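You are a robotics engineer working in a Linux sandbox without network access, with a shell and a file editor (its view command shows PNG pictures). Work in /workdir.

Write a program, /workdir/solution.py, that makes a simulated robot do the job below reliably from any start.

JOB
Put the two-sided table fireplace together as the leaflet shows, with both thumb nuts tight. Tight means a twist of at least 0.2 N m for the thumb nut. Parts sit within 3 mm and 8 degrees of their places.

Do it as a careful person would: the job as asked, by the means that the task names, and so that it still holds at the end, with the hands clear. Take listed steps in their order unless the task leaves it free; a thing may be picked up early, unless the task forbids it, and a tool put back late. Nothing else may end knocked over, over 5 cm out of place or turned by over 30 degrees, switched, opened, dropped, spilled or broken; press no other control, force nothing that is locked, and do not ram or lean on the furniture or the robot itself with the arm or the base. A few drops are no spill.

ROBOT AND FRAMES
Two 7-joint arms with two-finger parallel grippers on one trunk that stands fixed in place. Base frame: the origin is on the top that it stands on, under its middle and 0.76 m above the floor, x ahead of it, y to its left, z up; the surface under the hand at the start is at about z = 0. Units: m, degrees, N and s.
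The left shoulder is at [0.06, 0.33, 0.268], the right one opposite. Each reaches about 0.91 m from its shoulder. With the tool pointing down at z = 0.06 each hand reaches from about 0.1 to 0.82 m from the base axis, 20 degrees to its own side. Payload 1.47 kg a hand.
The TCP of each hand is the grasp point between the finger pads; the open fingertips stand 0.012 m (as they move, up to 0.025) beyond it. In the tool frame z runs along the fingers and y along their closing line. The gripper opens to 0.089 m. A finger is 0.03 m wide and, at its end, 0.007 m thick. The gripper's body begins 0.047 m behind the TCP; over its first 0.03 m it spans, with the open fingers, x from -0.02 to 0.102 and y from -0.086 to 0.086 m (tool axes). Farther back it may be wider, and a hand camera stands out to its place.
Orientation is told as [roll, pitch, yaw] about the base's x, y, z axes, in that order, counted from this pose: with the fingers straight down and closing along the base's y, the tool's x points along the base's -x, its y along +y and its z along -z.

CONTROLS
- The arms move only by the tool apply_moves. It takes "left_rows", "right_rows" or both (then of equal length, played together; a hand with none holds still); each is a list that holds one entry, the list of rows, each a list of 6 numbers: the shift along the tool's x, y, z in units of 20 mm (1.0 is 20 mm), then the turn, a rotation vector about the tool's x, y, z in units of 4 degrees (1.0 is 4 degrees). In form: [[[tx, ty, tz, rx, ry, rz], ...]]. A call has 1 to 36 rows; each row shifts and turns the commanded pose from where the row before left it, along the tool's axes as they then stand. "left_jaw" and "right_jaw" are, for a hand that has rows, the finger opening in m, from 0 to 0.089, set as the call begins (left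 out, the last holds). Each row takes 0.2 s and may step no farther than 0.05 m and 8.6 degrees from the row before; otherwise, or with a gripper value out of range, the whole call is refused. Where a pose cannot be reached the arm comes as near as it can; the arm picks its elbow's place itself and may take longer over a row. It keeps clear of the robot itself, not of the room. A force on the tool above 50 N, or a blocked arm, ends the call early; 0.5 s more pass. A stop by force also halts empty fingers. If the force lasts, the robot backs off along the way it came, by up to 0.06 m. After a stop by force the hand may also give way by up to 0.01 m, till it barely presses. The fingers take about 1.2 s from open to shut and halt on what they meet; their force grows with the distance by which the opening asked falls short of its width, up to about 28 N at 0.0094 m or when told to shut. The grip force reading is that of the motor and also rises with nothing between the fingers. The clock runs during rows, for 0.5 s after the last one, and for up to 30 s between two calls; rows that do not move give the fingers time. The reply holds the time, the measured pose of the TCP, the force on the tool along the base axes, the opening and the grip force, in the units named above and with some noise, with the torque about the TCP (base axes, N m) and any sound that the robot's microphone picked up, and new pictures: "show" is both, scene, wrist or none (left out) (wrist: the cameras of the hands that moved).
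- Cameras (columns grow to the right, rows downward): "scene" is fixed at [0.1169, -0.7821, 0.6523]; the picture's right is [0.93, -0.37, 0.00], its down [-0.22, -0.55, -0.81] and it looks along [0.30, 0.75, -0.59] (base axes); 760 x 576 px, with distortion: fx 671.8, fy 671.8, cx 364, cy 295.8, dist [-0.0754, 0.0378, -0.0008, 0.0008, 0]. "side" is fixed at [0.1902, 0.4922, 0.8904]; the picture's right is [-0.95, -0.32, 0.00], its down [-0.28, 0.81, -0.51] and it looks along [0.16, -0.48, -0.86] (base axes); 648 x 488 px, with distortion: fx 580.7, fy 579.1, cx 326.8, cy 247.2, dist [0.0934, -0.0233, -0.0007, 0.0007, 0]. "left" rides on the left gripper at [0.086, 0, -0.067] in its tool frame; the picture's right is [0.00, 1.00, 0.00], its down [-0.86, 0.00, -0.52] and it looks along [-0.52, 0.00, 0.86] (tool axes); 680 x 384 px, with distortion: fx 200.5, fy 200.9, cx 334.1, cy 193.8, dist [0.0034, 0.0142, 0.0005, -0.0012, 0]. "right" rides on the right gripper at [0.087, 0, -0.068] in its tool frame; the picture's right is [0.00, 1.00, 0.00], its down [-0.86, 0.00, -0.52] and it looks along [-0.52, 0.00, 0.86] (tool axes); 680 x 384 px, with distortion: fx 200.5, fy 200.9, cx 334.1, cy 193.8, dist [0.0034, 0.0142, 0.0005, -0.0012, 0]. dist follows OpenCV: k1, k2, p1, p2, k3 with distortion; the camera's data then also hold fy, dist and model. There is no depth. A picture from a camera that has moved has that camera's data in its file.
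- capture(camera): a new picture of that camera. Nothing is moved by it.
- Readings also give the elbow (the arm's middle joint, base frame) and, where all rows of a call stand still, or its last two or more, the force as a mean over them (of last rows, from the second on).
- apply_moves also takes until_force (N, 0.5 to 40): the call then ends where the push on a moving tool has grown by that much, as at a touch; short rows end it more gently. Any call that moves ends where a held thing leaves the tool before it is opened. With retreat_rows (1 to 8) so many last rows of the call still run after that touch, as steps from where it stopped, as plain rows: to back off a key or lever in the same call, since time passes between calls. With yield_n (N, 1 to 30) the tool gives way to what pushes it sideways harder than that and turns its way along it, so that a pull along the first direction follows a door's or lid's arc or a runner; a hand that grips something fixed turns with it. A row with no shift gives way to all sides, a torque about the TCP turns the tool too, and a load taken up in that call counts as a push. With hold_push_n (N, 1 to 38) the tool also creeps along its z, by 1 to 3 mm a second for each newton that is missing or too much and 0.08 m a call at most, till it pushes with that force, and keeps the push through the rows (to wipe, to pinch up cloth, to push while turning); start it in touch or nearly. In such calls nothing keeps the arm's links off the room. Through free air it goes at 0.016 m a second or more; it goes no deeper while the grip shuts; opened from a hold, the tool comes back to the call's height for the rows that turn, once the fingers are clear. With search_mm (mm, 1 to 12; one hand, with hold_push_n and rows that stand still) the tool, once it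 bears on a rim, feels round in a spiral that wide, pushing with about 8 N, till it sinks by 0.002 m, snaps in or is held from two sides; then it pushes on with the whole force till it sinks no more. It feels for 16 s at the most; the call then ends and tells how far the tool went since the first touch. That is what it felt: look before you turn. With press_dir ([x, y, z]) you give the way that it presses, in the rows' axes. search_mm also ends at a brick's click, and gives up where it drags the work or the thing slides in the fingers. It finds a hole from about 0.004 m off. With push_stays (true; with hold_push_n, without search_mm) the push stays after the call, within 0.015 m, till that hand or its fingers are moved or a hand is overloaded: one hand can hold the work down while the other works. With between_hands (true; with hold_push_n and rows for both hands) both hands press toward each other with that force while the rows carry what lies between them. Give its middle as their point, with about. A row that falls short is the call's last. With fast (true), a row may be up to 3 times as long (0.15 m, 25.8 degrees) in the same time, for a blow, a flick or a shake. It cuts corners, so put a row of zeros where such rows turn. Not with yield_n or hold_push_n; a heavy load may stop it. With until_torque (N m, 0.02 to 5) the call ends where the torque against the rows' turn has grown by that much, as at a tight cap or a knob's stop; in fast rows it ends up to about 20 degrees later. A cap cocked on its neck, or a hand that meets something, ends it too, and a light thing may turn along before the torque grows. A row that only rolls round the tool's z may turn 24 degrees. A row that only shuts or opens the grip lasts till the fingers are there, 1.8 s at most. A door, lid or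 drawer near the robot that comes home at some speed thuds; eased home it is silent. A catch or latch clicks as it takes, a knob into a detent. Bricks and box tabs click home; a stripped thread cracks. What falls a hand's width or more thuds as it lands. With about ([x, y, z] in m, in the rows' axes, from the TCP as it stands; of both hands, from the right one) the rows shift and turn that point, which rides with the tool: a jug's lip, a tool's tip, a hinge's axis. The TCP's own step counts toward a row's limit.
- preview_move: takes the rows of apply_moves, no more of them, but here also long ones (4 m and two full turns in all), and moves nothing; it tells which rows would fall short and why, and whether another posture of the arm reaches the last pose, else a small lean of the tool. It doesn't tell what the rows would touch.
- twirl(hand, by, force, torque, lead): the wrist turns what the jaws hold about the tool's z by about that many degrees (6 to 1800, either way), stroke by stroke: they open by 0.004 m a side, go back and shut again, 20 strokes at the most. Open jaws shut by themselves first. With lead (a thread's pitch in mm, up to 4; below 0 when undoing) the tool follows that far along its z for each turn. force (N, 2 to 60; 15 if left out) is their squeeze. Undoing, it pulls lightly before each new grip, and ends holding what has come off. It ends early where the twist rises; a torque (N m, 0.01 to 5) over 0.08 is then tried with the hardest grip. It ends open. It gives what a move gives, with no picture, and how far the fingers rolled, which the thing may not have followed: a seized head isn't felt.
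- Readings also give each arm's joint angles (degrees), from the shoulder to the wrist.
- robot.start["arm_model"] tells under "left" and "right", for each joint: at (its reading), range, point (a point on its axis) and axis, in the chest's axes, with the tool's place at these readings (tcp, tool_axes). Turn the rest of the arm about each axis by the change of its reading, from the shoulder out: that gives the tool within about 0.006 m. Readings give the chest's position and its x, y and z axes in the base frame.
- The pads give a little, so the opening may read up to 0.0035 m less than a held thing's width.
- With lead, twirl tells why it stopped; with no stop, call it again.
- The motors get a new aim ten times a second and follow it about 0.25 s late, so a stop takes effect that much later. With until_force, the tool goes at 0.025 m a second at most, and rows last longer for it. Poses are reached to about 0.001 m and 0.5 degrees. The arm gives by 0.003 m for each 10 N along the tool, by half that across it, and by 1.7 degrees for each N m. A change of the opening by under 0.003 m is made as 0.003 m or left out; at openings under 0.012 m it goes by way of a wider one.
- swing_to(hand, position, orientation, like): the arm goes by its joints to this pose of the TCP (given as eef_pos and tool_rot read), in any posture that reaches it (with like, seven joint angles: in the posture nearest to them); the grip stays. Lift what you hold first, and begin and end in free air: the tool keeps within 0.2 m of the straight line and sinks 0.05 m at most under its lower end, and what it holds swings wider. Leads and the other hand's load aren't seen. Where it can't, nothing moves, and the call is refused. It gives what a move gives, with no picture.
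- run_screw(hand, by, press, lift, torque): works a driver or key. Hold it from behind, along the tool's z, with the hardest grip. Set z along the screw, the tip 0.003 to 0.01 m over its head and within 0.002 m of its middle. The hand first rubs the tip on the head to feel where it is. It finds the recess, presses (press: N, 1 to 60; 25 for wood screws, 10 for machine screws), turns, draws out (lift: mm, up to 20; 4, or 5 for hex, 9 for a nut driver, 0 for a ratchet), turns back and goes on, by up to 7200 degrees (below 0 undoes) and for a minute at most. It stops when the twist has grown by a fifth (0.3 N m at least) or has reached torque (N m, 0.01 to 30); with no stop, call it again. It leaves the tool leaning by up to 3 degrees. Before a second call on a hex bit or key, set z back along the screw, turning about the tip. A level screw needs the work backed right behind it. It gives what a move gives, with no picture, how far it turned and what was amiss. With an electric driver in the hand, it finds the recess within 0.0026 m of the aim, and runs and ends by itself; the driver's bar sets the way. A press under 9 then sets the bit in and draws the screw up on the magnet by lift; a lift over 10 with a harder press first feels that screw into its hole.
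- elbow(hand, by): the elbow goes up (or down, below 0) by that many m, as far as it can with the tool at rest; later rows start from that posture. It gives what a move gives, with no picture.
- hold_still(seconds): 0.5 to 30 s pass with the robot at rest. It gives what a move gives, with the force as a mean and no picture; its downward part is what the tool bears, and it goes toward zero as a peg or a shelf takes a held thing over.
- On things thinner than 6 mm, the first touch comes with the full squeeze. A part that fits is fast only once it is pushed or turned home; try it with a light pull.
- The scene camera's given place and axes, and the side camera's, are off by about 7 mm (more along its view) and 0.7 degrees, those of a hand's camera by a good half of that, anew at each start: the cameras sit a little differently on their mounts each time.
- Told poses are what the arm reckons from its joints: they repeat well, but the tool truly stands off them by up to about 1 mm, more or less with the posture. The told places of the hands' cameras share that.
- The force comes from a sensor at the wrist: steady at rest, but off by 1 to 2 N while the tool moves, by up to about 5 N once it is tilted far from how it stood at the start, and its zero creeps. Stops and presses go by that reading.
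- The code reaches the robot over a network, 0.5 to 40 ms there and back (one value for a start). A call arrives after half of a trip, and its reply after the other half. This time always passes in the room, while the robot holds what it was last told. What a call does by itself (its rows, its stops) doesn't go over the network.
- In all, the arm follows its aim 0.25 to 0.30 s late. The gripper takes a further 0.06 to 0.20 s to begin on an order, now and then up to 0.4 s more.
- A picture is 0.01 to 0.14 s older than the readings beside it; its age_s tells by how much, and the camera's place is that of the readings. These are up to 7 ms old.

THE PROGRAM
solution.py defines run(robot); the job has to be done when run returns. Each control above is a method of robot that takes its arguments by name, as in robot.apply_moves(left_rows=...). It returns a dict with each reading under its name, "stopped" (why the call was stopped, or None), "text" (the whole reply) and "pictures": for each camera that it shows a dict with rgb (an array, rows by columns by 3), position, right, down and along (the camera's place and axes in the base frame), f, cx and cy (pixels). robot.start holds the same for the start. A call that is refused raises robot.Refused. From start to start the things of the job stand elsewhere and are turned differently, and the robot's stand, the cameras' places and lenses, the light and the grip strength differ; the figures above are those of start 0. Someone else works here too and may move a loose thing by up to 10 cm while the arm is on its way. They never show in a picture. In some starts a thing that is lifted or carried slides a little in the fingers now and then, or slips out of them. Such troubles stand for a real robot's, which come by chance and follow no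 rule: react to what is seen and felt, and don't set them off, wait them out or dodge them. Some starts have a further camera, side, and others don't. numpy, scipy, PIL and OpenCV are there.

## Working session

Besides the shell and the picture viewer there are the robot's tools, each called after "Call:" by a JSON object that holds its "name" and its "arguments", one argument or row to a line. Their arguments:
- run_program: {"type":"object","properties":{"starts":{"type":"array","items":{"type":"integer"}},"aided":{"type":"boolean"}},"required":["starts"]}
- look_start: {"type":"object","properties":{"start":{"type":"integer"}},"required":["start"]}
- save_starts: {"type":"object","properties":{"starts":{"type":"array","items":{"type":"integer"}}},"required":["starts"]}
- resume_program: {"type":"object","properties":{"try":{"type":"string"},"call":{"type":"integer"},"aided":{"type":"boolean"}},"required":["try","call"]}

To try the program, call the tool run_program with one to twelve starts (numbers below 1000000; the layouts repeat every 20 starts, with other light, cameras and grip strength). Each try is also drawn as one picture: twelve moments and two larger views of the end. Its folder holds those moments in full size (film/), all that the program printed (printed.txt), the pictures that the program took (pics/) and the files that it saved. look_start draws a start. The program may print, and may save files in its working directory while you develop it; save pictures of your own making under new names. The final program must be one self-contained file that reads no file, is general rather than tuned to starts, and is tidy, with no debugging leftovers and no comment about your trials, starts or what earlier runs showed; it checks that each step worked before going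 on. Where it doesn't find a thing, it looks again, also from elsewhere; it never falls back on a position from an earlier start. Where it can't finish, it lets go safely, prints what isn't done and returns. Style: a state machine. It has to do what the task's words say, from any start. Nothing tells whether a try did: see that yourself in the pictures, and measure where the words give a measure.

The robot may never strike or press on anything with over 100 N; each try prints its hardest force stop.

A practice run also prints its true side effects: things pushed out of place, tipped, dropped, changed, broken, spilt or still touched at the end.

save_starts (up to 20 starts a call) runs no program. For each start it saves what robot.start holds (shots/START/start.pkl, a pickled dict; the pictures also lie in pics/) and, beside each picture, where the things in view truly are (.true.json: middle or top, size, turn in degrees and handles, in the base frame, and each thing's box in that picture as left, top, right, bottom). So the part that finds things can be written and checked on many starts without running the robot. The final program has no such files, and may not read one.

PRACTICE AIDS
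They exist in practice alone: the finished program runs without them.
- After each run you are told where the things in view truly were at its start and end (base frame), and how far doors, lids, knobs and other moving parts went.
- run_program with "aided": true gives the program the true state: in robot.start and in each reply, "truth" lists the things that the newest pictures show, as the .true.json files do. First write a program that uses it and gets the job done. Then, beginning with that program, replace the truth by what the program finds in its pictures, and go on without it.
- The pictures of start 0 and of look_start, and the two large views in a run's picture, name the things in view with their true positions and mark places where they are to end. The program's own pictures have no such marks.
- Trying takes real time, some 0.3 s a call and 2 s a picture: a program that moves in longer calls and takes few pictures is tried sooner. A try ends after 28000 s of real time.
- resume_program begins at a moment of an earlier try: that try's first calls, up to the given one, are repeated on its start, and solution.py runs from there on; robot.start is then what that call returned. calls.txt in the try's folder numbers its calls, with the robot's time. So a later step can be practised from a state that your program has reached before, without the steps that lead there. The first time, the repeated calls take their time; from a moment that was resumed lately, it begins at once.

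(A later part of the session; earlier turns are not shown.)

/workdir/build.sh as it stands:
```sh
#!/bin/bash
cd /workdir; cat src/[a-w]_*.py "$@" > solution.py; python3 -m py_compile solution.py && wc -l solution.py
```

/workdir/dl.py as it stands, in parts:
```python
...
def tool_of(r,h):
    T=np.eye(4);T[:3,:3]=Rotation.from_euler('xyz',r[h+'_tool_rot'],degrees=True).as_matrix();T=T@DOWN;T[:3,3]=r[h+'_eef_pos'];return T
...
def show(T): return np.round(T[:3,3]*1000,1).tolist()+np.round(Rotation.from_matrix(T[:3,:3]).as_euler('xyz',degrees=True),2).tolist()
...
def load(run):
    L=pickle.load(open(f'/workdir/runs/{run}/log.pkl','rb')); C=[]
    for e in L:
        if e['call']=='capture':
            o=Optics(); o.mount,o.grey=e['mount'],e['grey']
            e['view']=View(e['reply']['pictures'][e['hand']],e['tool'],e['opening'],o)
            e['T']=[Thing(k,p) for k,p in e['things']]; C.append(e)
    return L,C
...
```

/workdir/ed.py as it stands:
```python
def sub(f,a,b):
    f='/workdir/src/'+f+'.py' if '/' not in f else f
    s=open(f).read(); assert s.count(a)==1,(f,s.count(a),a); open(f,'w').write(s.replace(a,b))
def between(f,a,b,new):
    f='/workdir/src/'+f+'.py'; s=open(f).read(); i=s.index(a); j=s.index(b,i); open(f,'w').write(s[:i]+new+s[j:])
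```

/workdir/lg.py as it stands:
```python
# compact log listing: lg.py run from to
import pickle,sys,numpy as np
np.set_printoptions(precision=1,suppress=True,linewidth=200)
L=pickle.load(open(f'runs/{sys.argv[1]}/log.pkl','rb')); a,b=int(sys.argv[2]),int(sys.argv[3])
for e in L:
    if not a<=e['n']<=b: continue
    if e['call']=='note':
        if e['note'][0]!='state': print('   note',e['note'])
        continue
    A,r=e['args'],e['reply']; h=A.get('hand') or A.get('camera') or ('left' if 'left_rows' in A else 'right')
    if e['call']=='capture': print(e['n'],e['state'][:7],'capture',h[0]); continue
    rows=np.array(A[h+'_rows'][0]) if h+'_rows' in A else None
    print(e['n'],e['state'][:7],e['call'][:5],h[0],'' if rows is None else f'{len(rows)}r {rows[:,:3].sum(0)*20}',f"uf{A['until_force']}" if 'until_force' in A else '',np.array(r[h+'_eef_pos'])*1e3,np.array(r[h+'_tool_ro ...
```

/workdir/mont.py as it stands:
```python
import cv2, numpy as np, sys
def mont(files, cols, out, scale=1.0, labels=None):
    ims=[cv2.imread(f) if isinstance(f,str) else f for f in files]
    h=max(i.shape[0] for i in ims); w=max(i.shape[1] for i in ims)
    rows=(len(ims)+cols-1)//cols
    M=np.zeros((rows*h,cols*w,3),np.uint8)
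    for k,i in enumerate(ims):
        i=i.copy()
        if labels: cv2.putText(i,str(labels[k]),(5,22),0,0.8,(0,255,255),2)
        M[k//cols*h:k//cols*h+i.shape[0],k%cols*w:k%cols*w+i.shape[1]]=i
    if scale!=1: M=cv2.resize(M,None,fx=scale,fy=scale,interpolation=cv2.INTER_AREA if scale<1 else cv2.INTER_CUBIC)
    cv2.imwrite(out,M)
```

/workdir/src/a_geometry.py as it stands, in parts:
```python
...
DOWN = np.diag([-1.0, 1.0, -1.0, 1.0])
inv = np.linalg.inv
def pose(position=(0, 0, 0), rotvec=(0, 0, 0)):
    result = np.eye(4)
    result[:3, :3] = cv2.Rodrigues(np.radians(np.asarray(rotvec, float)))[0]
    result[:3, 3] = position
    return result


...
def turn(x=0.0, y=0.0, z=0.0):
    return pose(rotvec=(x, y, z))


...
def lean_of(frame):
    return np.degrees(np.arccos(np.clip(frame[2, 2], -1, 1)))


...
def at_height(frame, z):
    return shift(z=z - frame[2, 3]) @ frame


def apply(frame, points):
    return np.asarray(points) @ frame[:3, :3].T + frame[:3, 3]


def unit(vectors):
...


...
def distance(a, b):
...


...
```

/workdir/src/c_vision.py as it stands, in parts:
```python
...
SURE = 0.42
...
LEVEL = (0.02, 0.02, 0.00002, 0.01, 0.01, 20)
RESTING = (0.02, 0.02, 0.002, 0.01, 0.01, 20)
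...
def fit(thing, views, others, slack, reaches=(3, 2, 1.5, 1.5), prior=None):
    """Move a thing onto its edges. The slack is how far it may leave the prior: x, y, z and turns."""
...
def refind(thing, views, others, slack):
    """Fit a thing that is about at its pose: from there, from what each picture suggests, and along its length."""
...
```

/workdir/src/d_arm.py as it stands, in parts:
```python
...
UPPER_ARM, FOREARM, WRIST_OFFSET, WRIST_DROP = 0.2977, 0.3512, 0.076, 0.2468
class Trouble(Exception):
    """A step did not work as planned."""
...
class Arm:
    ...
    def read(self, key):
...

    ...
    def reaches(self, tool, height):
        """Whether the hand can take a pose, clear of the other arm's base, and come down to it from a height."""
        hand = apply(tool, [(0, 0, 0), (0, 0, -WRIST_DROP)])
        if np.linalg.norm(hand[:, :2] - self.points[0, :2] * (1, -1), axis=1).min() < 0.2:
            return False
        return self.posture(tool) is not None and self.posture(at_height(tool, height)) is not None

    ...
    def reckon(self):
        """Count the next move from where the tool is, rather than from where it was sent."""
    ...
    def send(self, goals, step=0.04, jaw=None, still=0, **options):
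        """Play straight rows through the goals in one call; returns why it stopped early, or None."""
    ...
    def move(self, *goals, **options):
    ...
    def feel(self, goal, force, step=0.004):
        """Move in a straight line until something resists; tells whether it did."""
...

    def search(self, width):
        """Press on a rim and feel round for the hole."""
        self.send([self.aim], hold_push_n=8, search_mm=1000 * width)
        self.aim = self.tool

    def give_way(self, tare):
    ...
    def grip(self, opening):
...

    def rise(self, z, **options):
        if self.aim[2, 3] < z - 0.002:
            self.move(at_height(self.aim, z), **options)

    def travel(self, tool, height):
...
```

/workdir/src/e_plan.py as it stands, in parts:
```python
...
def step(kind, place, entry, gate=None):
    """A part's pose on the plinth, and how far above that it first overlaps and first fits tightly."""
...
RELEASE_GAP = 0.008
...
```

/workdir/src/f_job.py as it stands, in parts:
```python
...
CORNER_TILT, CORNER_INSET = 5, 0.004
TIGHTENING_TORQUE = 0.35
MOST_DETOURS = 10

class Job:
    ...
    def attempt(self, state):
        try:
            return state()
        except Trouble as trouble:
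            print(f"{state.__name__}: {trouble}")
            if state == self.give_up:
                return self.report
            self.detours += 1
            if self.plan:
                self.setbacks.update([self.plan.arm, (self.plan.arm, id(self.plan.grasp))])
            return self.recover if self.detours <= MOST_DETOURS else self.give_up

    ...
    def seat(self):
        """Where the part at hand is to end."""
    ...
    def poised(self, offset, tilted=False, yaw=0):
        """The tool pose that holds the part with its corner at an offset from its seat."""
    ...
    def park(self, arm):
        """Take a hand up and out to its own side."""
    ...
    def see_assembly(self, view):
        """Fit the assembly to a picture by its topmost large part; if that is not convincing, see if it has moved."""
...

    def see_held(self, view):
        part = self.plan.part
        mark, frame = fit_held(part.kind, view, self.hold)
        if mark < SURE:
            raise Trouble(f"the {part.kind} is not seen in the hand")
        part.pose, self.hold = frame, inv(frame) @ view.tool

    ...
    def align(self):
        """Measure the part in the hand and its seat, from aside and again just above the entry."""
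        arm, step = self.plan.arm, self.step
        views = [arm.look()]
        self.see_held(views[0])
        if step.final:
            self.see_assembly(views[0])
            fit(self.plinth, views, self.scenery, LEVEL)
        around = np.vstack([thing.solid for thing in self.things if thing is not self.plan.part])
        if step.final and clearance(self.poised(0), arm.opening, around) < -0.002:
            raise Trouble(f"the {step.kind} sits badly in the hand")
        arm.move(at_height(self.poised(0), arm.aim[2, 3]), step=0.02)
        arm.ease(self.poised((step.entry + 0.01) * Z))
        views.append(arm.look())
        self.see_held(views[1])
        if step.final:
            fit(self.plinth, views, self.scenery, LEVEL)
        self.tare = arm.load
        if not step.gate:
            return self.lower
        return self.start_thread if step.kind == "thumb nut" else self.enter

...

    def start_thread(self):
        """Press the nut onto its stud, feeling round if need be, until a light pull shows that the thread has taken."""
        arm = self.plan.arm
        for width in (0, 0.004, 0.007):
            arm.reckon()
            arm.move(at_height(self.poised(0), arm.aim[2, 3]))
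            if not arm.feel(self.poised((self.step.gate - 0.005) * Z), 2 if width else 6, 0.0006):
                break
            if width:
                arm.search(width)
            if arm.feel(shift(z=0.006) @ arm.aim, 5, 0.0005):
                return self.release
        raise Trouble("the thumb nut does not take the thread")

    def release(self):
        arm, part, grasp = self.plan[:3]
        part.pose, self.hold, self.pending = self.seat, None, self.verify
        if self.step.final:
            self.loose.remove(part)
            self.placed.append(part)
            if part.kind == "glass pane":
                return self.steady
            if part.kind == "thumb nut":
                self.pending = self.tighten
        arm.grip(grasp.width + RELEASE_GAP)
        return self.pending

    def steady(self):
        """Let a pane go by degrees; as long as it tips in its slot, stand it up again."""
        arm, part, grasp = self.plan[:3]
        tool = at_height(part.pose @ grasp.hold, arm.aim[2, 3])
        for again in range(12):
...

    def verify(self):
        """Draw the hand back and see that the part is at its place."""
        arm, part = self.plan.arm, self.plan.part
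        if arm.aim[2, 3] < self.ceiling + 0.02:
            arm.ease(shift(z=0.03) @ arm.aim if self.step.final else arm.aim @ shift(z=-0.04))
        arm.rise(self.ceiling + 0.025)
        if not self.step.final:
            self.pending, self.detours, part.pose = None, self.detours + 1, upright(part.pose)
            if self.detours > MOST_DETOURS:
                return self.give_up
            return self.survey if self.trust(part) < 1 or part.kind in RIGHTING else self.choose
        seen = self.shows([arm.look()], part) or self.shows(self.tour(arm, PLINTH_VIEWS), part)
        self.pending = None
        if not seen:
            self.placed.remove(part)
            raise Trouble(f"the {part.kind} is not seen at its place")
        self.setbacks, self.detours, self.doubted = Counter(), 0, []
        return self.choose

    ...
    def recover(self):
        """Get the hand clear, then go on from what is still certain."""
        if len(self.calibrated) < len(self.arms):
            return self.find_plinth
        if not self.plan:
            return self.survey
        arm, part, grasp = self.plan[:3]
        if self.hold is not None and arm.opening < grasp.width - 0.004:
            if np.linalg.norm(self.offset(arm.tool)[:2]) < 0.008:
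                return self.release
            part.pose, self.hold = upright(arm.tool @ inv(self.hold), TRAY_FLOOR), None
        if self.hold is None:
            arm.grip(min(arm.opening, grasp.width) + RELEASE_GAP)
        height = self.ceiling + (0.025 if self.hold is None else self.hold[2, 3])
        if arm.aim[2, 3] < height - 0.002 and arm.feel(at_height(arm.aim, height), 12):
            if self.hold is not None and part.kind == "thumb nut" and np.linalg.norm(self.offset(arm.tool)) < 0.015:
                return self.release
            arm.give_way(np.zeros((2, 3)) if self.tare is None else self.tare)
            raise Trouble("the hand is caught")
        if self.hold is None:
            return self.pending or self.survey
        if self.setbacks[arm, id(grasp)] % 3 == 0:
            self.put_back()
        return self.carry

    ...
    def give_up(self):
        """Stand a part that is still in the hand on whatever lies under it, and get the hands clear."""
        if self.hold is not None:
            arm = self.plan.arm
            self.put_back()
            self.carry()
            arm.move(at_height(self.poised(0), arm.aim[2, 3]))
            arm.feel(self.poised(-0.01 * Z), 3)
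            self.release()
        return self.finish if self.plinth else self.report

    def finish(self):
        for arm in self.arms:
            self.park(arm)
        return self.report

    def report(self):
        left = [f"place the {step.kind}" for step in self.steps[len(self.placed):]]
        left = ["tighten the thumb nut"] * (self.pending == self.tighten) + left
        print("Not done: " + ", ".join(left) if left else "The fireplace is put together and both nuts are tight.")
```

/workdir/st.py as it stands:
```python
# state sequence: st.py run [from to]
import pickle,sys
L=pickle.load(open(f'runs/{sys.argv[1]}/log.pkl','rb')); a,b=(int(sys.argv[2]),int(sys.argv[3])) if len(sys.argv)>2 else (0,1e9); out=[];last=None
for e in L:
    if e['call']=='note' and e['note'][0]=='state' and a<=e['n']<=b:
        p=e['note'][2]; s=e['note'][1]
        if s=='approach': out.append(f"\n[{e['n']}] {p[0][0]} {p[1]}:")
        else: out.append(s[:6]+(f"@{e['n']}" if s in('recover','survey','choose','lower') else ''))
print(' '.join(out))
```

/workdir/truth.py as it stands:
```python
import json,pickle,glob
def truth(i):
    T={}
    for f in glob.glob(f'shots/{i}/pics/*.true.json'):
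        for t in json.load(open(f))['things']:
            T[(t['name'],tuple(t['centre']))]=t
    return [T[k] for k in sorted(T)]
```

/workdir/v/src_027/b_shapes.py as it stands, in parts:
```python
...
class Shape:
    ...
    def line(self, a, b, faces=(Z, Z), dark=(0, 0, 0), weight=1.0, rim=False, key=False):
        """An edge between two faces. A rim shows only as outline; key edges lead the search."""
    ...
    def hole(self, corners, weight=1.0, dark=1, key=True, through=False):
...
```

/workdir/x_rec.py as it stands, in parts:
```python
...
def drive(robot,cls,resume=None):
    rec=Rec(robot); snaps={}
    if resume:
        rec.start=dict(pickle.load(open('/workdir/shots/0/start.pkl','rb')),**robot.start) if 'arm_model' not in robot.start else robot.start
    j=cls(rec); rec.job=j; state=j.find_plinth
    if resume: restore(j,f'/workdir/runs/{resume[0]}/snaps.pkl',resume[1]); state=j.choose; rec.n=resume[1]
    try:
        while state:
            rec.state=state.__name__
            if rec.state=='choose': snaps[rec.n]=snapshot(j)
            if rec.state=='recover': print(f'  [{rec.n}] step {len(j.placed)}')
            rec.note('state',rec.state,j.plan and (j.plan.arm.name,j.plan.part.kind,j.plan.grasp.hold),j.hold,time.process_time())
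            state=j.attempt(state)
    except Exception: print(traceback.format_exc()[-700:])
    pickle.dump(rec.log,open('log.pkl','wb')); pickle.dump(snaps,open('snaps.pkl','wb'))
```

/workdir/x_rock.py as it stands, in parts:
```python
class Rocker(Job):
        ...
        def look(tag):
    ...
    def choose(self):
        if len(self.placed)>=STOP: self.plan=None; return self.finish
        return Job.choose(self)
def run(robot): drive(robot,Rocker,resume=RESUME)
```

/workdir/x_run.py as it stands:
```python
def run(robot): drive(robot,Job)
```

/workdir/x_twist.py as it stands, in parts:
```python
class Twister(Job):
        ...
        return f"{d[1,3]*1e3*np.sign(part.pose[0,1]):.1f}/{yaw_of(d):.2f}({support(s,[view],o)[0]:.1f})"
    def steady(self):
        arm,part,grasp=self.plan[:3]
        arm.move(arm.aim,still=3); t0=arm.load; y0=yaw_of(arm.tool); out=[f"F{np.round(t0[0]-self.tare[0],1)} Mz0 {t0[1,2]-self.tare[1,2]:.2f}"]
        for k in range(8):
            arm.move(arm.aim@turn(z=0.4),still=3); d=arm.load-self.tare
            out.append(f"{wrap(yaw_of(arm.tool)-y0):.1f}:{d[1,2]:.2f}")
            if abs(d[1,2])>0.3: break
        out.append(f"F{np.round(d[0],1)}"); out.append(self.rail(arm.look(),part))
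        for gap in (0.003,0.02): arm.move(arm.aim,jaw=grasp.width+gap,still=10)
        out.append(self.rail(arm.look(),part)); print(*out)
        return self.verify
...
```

```bash
cd /workdir && cat > t55.py <<'E'
from dl import *
import os
for d in sorted(glob.glob('runs/0[1-3]*_start*')):
    run=d[5:]
    if run[:3] not in ('019','027','033') or not os.path.exists(d+'/log.pkl'): continue
    L=pickle.load(open(d+'/log.pkl','rb')); line=[]
    for st in (12,13):
        S=[e for e in L if e['step']==st and e['state']=='start_thread' and e['call']=='apply_moves']
        G=[e for e in L if e['step']==st and e['state']=='grasp' and e['call']=='apply_moves']
        if not S: continue
        h='left' if 'left_rows' in S[0]['args'] else 'right'; g='left' if 'left_rows' in G[-1]['args'] else 'right'
        hold=[e for e in L if e['step']==st and e['call']=='note' and e['state']=='start_thread'][0]['note'][3]
        pulls=[e for e in S if e['args'].get('until_force')==5]; r=S[1]['reply']
        line.append(f"take lean {lean_of(tool_of(G[-1]['reply'],g)@DOWN):.0f} w{G[-1]['reply'][g+'_grip_width']*1e3:.1f} hold {np.round(hold[:3,3]*1e3,1)} lean{lean_of(hold@DOWN):.1f} rot{r[h+'_tool_rot'][2]:.0f} tries {len(pulls)}")
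    print(run[:3],run[9:],' || '.join(line))
E
python3 t55.py
```

```text
019 13 take lean 0 w25.7 hold [-1.  -0.5 30.4] lean0.0 rot-50 tries 1 || take lean 0 w26.1 hold [ 0.4 -0.6 30.8] lean0.0 rot-30 tries 2
019 16 take lean 0 w26.0 hold [-0.9 -0.4 30.7] lean0.0 rot-50 tries 1 || take lean 8 w26.9 hold [ 0.2 -0.8 29.1] lean0.0 rot-30 tries 3
019 18 take lean 0 w25.5 hold [-0.6  0.1 29.5] lean0.0 rot-50 tries 1 || take lean 8 w26.2 hold [-0.3 -1.  31.8] lean0.0 rot-30 tries 2
019 19 take lean 0 w26.0 hold [-1.2 -0.5 28.1] lean0.0 rot-50 tries 2 || take lean 0 w25.5 hold [ 0.2 -0.1 31.8] lean0.0 rot-30 tries 3
019 24 take lean 0 w25.6 hold [-1.  -0.4 29.9] lean0.0 rot-50 tries 1 || take lean 0 w26.0 hold [ 0.7 -0.9 31. ] lean0.0 rot-30 tries 2
019 27 take lean 0 w26.0 hold [-0.8 -0.4 29.9] lean0.0 rot-50 tries 1 || take lean 0 w25.5 hold [ 0.7 -0.8 30.2] lean0.0 rot-29 tries 1
027 21 take lean 0 w25.5 hold [-0.1 -0.2 28.7] lean0.0 rot-50 tries 3 || take lean 8 w26.7 hold [-0.4 -1.1 29.4] lean0.0 rot-30 tries 2
027 23 take lean 0 w26.0 hold [-0.6  0.1 29.5] lean0.0 rot-50 tries 1 || take lean 0 w26.0 hold [ 0.  -0.  31.1] lean0.0 rot-30 tries 2
027 30 take lean 0 w26.0 hold [-0.3 -0.1 31.2] lean0.0 rot-50 tries 2 || take lean 0 w26.0 hold [ 0.4 -0.6 28.1] lean0.0 rot-32 tries 1
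027 31 take lean 0 w25.7 hold [-0.5 -0.2 29.7] lean0.0 rot-50 tries 1 || take lean 8 w26.5 hold [-0.6 -0.8 31.8] lean0.0 rot-29 tries 3
027 37 take lean 0 w26.0 hold [-0.7 -0.3 30.2] lean0.0 rot-50 tries 1 || take lean 0 w25.6 hold [ 0.3  0.8 31. ] lean0.0 rot-30 tries 5
027 40 take lean 0 w25.6 hold [-0.6  0.2 31.6] lean0.0 rot-50 tries 1 || take lean 0 w26.0 hold [-0.5  0.4 31. ] lean0.0 rot-30 tries 5
033 22 take lean 0 w26.0 hold [-0.8 -0.3 29.1] lean0.0 rot-50 tries 2 || take lean 0 w25.6 hold [ 1.2 -1.7 33.4] lean0.0 rot-30 tries 1
033 25 take lean 0 w25.5 hold [-1.2 -0.4 30.1] lean0.0 rot-50 tries 1 || take lean 8 w26.2 hold [ 0.7  0.2 32.1] lean0.0 rot-30 tries 2
033 26 take lean 0 w25.7 hold [-0.2 -0.1 29.9] lean0.0 rot-50 tries 1 || take lean 0 w25.7 hold [-0.6 -0.6 30.3] lean0.0 rot-30 tries 5
033 28 take lean 0 w26.1 hold [ 0.  -0.2 31.5] lean0.0 rot-50 tries 1 || take lean 8 w26.7 hold [-0.5 -1.4 28.4] lean0.0 rot-30 tries 2
033 32 take lean 0 w25.5 hold [ 0.  -0.2 31.3] lean0.0 rot-71 tries 2 || take lean 8 w26.9 hold [-0.1 -0.8 29.9] lean0.0 rot-30 tries 2
```

```bash
cd /workdir && python3 - <<'E'
from ed import *
sub('d_arm','''        """Whether the hand can take a pose, clear of the other arm's base, and come down to it from a height."""
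        hand = apply(tool, [(0, 0, 0), (0, 0, -WRIST_DROP)])
        if np.linalg.norm(hand[:, :2] - self.points[0, :2] * (1, -1), axis=1).min() < 0.2:
            return False
''','''        """Whether the hand can take a pose, clear of the other arm at rest, and come down to it from a height."""
        hand = apply(tool, [(0, 0, 0), (0, 0, -WRIST_DROP)])
        shoulder_and_elbow = self.points[0, :2] * (1, -1) + [(0, 0), (-0.06, 0.05 * self.side)]
        if (np.linalg.norm(hand[:, None, :2] - shoulder_and_elbow, axis=2) < (0.2, 0.215)).any():
            return False
''')
sub('d_arm','''    def search(self, width):
        """Press on a rim and feel round for the hole."""
        self.send([self.aim], hold_push_n=8, search_mm=1000 * width)
        self.aim = self.tool
''','''    def press(self, goal, force, **options):
        """Keep up a push along the tool while moving."""
        self.send([goal], hold_push_n=force, **options)
        self.aim = self.tool
''')
sub('d_arm','''    def rise(self, z, **options):
        if self.aim[2, 3] < z - 0.002:
            self.move(at_height(self.aim, z), **options)
''','''    def rise(self, z):
        if self.aim[2, 3] < z - 0.002:
            self.move(at_height(self.aim, z))

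    def withdraw(self, z):
        """Feel the way up to a height, slanting to the arm's own side if it falls short; tells whether it is caught."""
        try:
            return self.aim[2, 3] < z - 0.002 and self.feel(at_height(self.aim, z), 12)
        except Trouble:
            if self.reading.get("stopped"):
                raise
            homeward = unit((0.35, 0.2 * self.side, z) - self.aim[:3, 3])
            return self.feel(at_height(pose(0.05 * homeward) @ self.aim, z), 12)
''')
sub('f_job','''            if state == self.give_up:
                return self.report
''','''            if state in (self.give_up, self.finish):
                return self.finish if state == self.give_up else self.report
''')
sub('f_job','''    def see_held(self, view):''','''    def see_plinth(self, views):
        """Fit the plinth to some pictures. Little of it shows under the hood, which overrules a fit that strays."""
        fit(self.plinth, views, self.scenery, LEVEL)
        for hood in (thing.pose for thing in self.placed if thing.kind == "hood"):
            under = at_height(hood, 0) @ turn(z=180 * (hood[:3, 0] @ self.plinth.pose[:3, 0] < 0))
            if distance(under @ self.step.place, self.seat) > 0.003:
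                self.plinth.pose = under

    def see_held(self, view):''')
sub('f_job','''            self.see_assembly(views[0])
            fit(self.plinth, views, self.scenery, LEVEL)
''','''            self.see_assembly(views[0])
            self.see_plinth(views)
''')
sub('f_job','''        if step.final:
            fit(self.plinth, views, self.scenery, LEVEL)
''','''        if step.final:
            self.see_plinth(views)
''')
between('f_job','    def start_thread(self):','    def steady(self):','''    def start_thread(self):
        """Press the nut on, feeling round if need be, and turn it a little, until light pulls find it threaded."""
        arm, gate = self.plan.arm, self.step.gate
        clear = self.poised((gate + 0.006) * Z)[2, 3]
        for width in (0, 0.004, 0.007):
            arm.reckon()
            arm.move(at_height(self.poised(0), arm.aim[2, 3]))
            if not arm.feel(self.poised((gate - 0.005) * Z), 2 if width else 6, 0.0006):
                break
            if width:
                arm.press(arm.aim, 8, search_mm=1000 * width)
            arm.press(arm.aim @ turn(z=FIRST_TURN), 5)
            if all(arm.feel(at_height(arm.aim, clear), 5, 0.0005) for _ in range(2)):
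                return self.release
        raise Trouble("the thumb nut does not take the thread")

    def release(self):
        arm, part, grasp = self.plan[:3]
        held = arm.tool @ inv(self.hold)
        part.pose, self.hold, self.pending = self.seat, None, self.verify
        if self.step.final:
            self.loose.remove(part)
            self.placed.append(part)
            if part.kind == "glass pane":
                return self.steady
            if part.kind == "thumb nut":
                part.pose[:2, 3], self.pending = held[:2, 3], self.check_nut
        arm.grip(grasp.width + RELEASE_GAP)
        return self.tighten if self.pending == self.check_nut else self.verify

''')
sub('f_job','''    def verify(self):''','''    def check_nut(self):
        """Look at a nut that did not get tight: go on if it is on its stud, or else take it again."""
        nut, view = self.plan.part, self.plan.arm.look()
        self.see_assembly(view)
        if refind(nut, [view], self.scenery, RESTING) > SURE and distance(at_height(nut.pose, self.seat[2, 3]), self.seat) < 0.008:
            nut.pose = at_height(nut.pose, self.seat[2, 3])
            return self.tighten
        self.placed.remove(nut)
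        self.loose.append(nut)
        self.pending = None
        return self.choose

    def verify(self):''')
sub('f_job','''        if refind(nut, [view], self.scenery, RESTING) > SURE and distance(at_height(nut.pose, self.seat[2, 3]), self.seat) < 0.008:
            nut.pose = at_height(nut.pose, self.seat[2, 3])
            return self.tighten
''','''        mark = refind(nut, [view], self.scenery, RESTING)
        nut.pose = at_height(nut.pose, self.seat[2, 3])
        if mark > SURE and distance(nut.pose, self.seat) < 0.008:
            return self.tighten
''')
sub('f_job','''        height = self.ceiling + (0.025 if self.hold is None else self.hold[2, 3])
        if arm.aim[2, 3] < height - 0.002 and arm.feel(at_height(arm.aim, height), 12):
''','''        if arm.withdraw(self.ceiling + (0.025 if self.hold is None else self.hold[2, 3])):
''')
sub('f_job','''        return self.finish if self.plinth else self.report

    def finish(self):
        for arm in self.arms:
            self.park(arm)
''','''        return self.finish

    def finish(self):
        for arm in self.arms if self.plinth else ():
            arm.withdraw(self.ceiling + 0.025)
            self.park(arm)
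''')
sub('f_job','(self.pending == self.tighten) + left','(self.pending == self.check_nut) + left')
sub('f_job','TIGHTENING_TORQUE = 0.35\n','FIRST_TURN, TIGHTENING_TORQUE = 32, 0.35\n')
sub('/workdir/x_rec.py',"        while state:\n","        while state and rec.n<1800:\n")
E
grep -n "rise(\|\.search(" src/*.py; awk 'length>120' src/*.py; python3 - <<'E'
import pickle
for r in ('033_start32','033_start26'):
    S=pickle.load(open(f'/workdir/runs/{r}/snaps.pkl','rb'))
    print(r,[(n,len(s['d']['placed'])) for n,s in S.items()][-5:])
E
head -30 t7.py
```

```text
src/c_vision.py:151:def linearise(view, thing, match, reach):
src/c_vision.py:181:                miss, change, _ = linearise(view, thing, match, reach)
src/c_vision.py:351:                miss, by_thing, by_camera = linearise(view, plinth, match, width)
src/c_vision.py:356:                    miss, _, by_camera = linearise(view, fingers, outline, width)
src/d_arm.py:172:    def rise(self, z):
src/d_arm.py:188:        self.rise(height)
src/f_job.py:513:        arm.rise(self.ceiling + 0.025)
033_start32 [(381, 10), (423, 11), (451, 12), (474, 12), (516, 13)]
033_start26 [(414, 10), (452, 11), (480, 12), (517, 13), (579, 14)]
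# planner Monte Carlo: t7.py seed first last ; one random part is moved just before its step
exec(open('dl.py').read())
from truth import truth
PL=pickle.load(open('v/plinths.pkl','rb')); rng=np.random.default_rng(int(sys.argv[1])); MOVE=int(sys.argv[1])>0
class R: pass
for s in range(int(sys.argv[2]),int(sys.argv[3])):
    R.start=pickle.load(open(f'shots/{s}/start.pkl','rb')); j=Job(R); j.plinth=Thing('plinth',PL[s]); t0=time.time()
    j.loose=[t for t in true_things(truth(s)) if t.kind!='plinth']; j.racks=[Thing('rack',t.pose) for t in j.loose if t.kind=='glass pane']
    trays=[t for t in truth(s) if 'tray' in t['name']]; line=f'{s}: '; moved=set()
    for it in range(30):
        if len(j.placed)==14: break
        try:
            j.choose(); p=j.plan.part
            if MOVE and p.kind!='glass pane' and len(j.placed) not in moved:
                moved.add(len(j.placed)); old=p.pose
                for _ in range(200):
                    a=rng.uniform(0,6.28); q=Thing(p.kind,pose(rng.uniform(.03,.1)*np.array([np.cos(a),np.sin(a),0]))@old@turn(z=rng.uniform(-10,10)))
                    ok=any((np.abs(q.solid[:,:2]-t['centre'][:2])<(.155,.1)).all() for t in trays) or not trays
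                    if ok and all(min(q.gap(o),o.gap(q))>.006 for o in j.things if o is not p): p.pose=q.pose; break
                j.choose()
        except Trouble as e:
            st=j.steps[len(j.placed)]; line+=f'NONE({st.kind} {[show(t.pose)[:2] for t in j.loose if t.kind==st.kind]}) '; j.plan=Plan(j.arms[0],[t for t in j.loose if t.kind==st.kind][0],None,0,0,st)
        pl=j.plan; j.vacated.insert(0,Thing(pl.part.kind,upright(pl.part.pose))); pl.part.pose=j.seat
        if pl.grasp: line+=f"{pl.arm.name[0]}{pl.cost:.0f}{'' if j.step.final else '[R '+pl.part.kind[:5]+' t%d'%lean_of(pl.grasp.take@DOWN)+']'} "
        if j.step.final: j.loose.remove(pl.part); j.placed.append(pl.part)
    print(line,round(time.time()-t0),flush=True)
```

```bash
cd /workdir && cat > x_cfg.py <<'E'
def run(robot): drive(robot,Job,resume=('033_start32',474))
E
./build.sh x_rec.py x_cfg.py; (python3 t7.py 0 0 20 > v/t7_0.txt 2>&1; python3 t7.py 5 0 20 > v/t7_5.txt 2>&1) > /dev/null 2>&1 &
sleep 1
```

```text
1804 solution.py
```

Call:
{"name": "resume_program", "arguments": {
  "try": "033_start32",
  "call": 474
}}

```text
start 32: the program ran to its end; ended at 1299 s after 83 calls; force stops 0; side effects: none; picture: runs/035_start32/film.png
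truly, at the start (base frame, m): burner middle [0.458, 0.133, 0.035], turned -88.0 degrees; brown log middle [0.516, 0.133, 0.014], turned -92.0 degrees; white log middle [0.295, -0.32, 0.014], turned 0.0 degrees; sandstone block middle [0.258, 0.205, 0.023], turned -174.0 degrees; sandstone block middle [0.4, 0.085, 0.023], turned -1.0 degrees; slate block middle [0.26, 0.085, 0.023], turned 0.0 degrees; slate block middle [0.325, 0.208, 0.023], turned 0.0 degrees; sandstone block middle [0.4, 0.181, 0.023], turned 2.0 degrees; sandstone block middle [0.33, 0.085, 0.023], turned 3.0 degrees; glass pane middle [0.465, -0.315, 0.066], turned 0.0 degrees; glass pane middle [0.465, -0.357, 0.066], turned 0.0 degrees; fireplace hood middle [0.39, -0.455, 0.029], turned 0.0 degrees; thumb nut middle [0.262, -0.369, 0.013], turned 90.0 degrees; thumb nut middle [0.332, -0.369, 0.013], turned 90.0 degrees; kettle lid middle [0.534, 0.346, 0.215], turned to -0.0 degrees (shut 0.0, open 82.0); fireplace plinth middle [0.42, -0.135, 0.078], turned -90.0 degrees
truly, at the end (base frame, m): burner middle [0.42, -0.135, 0.05], turned -90.0 degrees; brown log middle [0.42, -0.135, 0.059], turned -90.0 degrees; white log middle [0.42, -0.135, 0.077], turned -90.0 degrees; sandstone block middle [0.42, -0.035, 0.126], turned -90.0 degrees; sandstone block middle [0.419, -0.035, 0.054], turned 90.0 degrees; slate block middle [0.42, -0.234, 0.09], turned 90.0 degrees; slate block middle [0.42, -0.035, 0.09], turned 90.0 degrees; sandstone block middle [0.419, -0.235, 0.054], turned 90.0 degrees; sandstone block middle [0.42, -0.234, 0.126], turned 90.0 degrees; glass pane middle [0.38, -0.135, 0.081], turned 90.0 degrees; glass pane middle [0.459, -0.135, 0.081], turned 90.0 degrees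; fireplace hood middle [0.42, -0.135, 0.168], turned -90.0 degrees; thumb nut middle [0.419, -0.035, 0.156], turned -177.0 degrees; thumb nut middle [0.42, -0.235, 0.156], turned 72.0 degrees; kettle lid middle [0.534, 0.346, 0.215], turned to -0.0 degrees (shut 0.0, open 82.0); water jug middle [0.29, 0.42, 0.105], turned 110.0 degrees
truly, parts that move: kettle lid turns from 0 (shut) to 82 (open) degrees: -0 at the start, -0 to -0 on the way, -0 at the end
The fireplace is put together and both nuts are tight.
```

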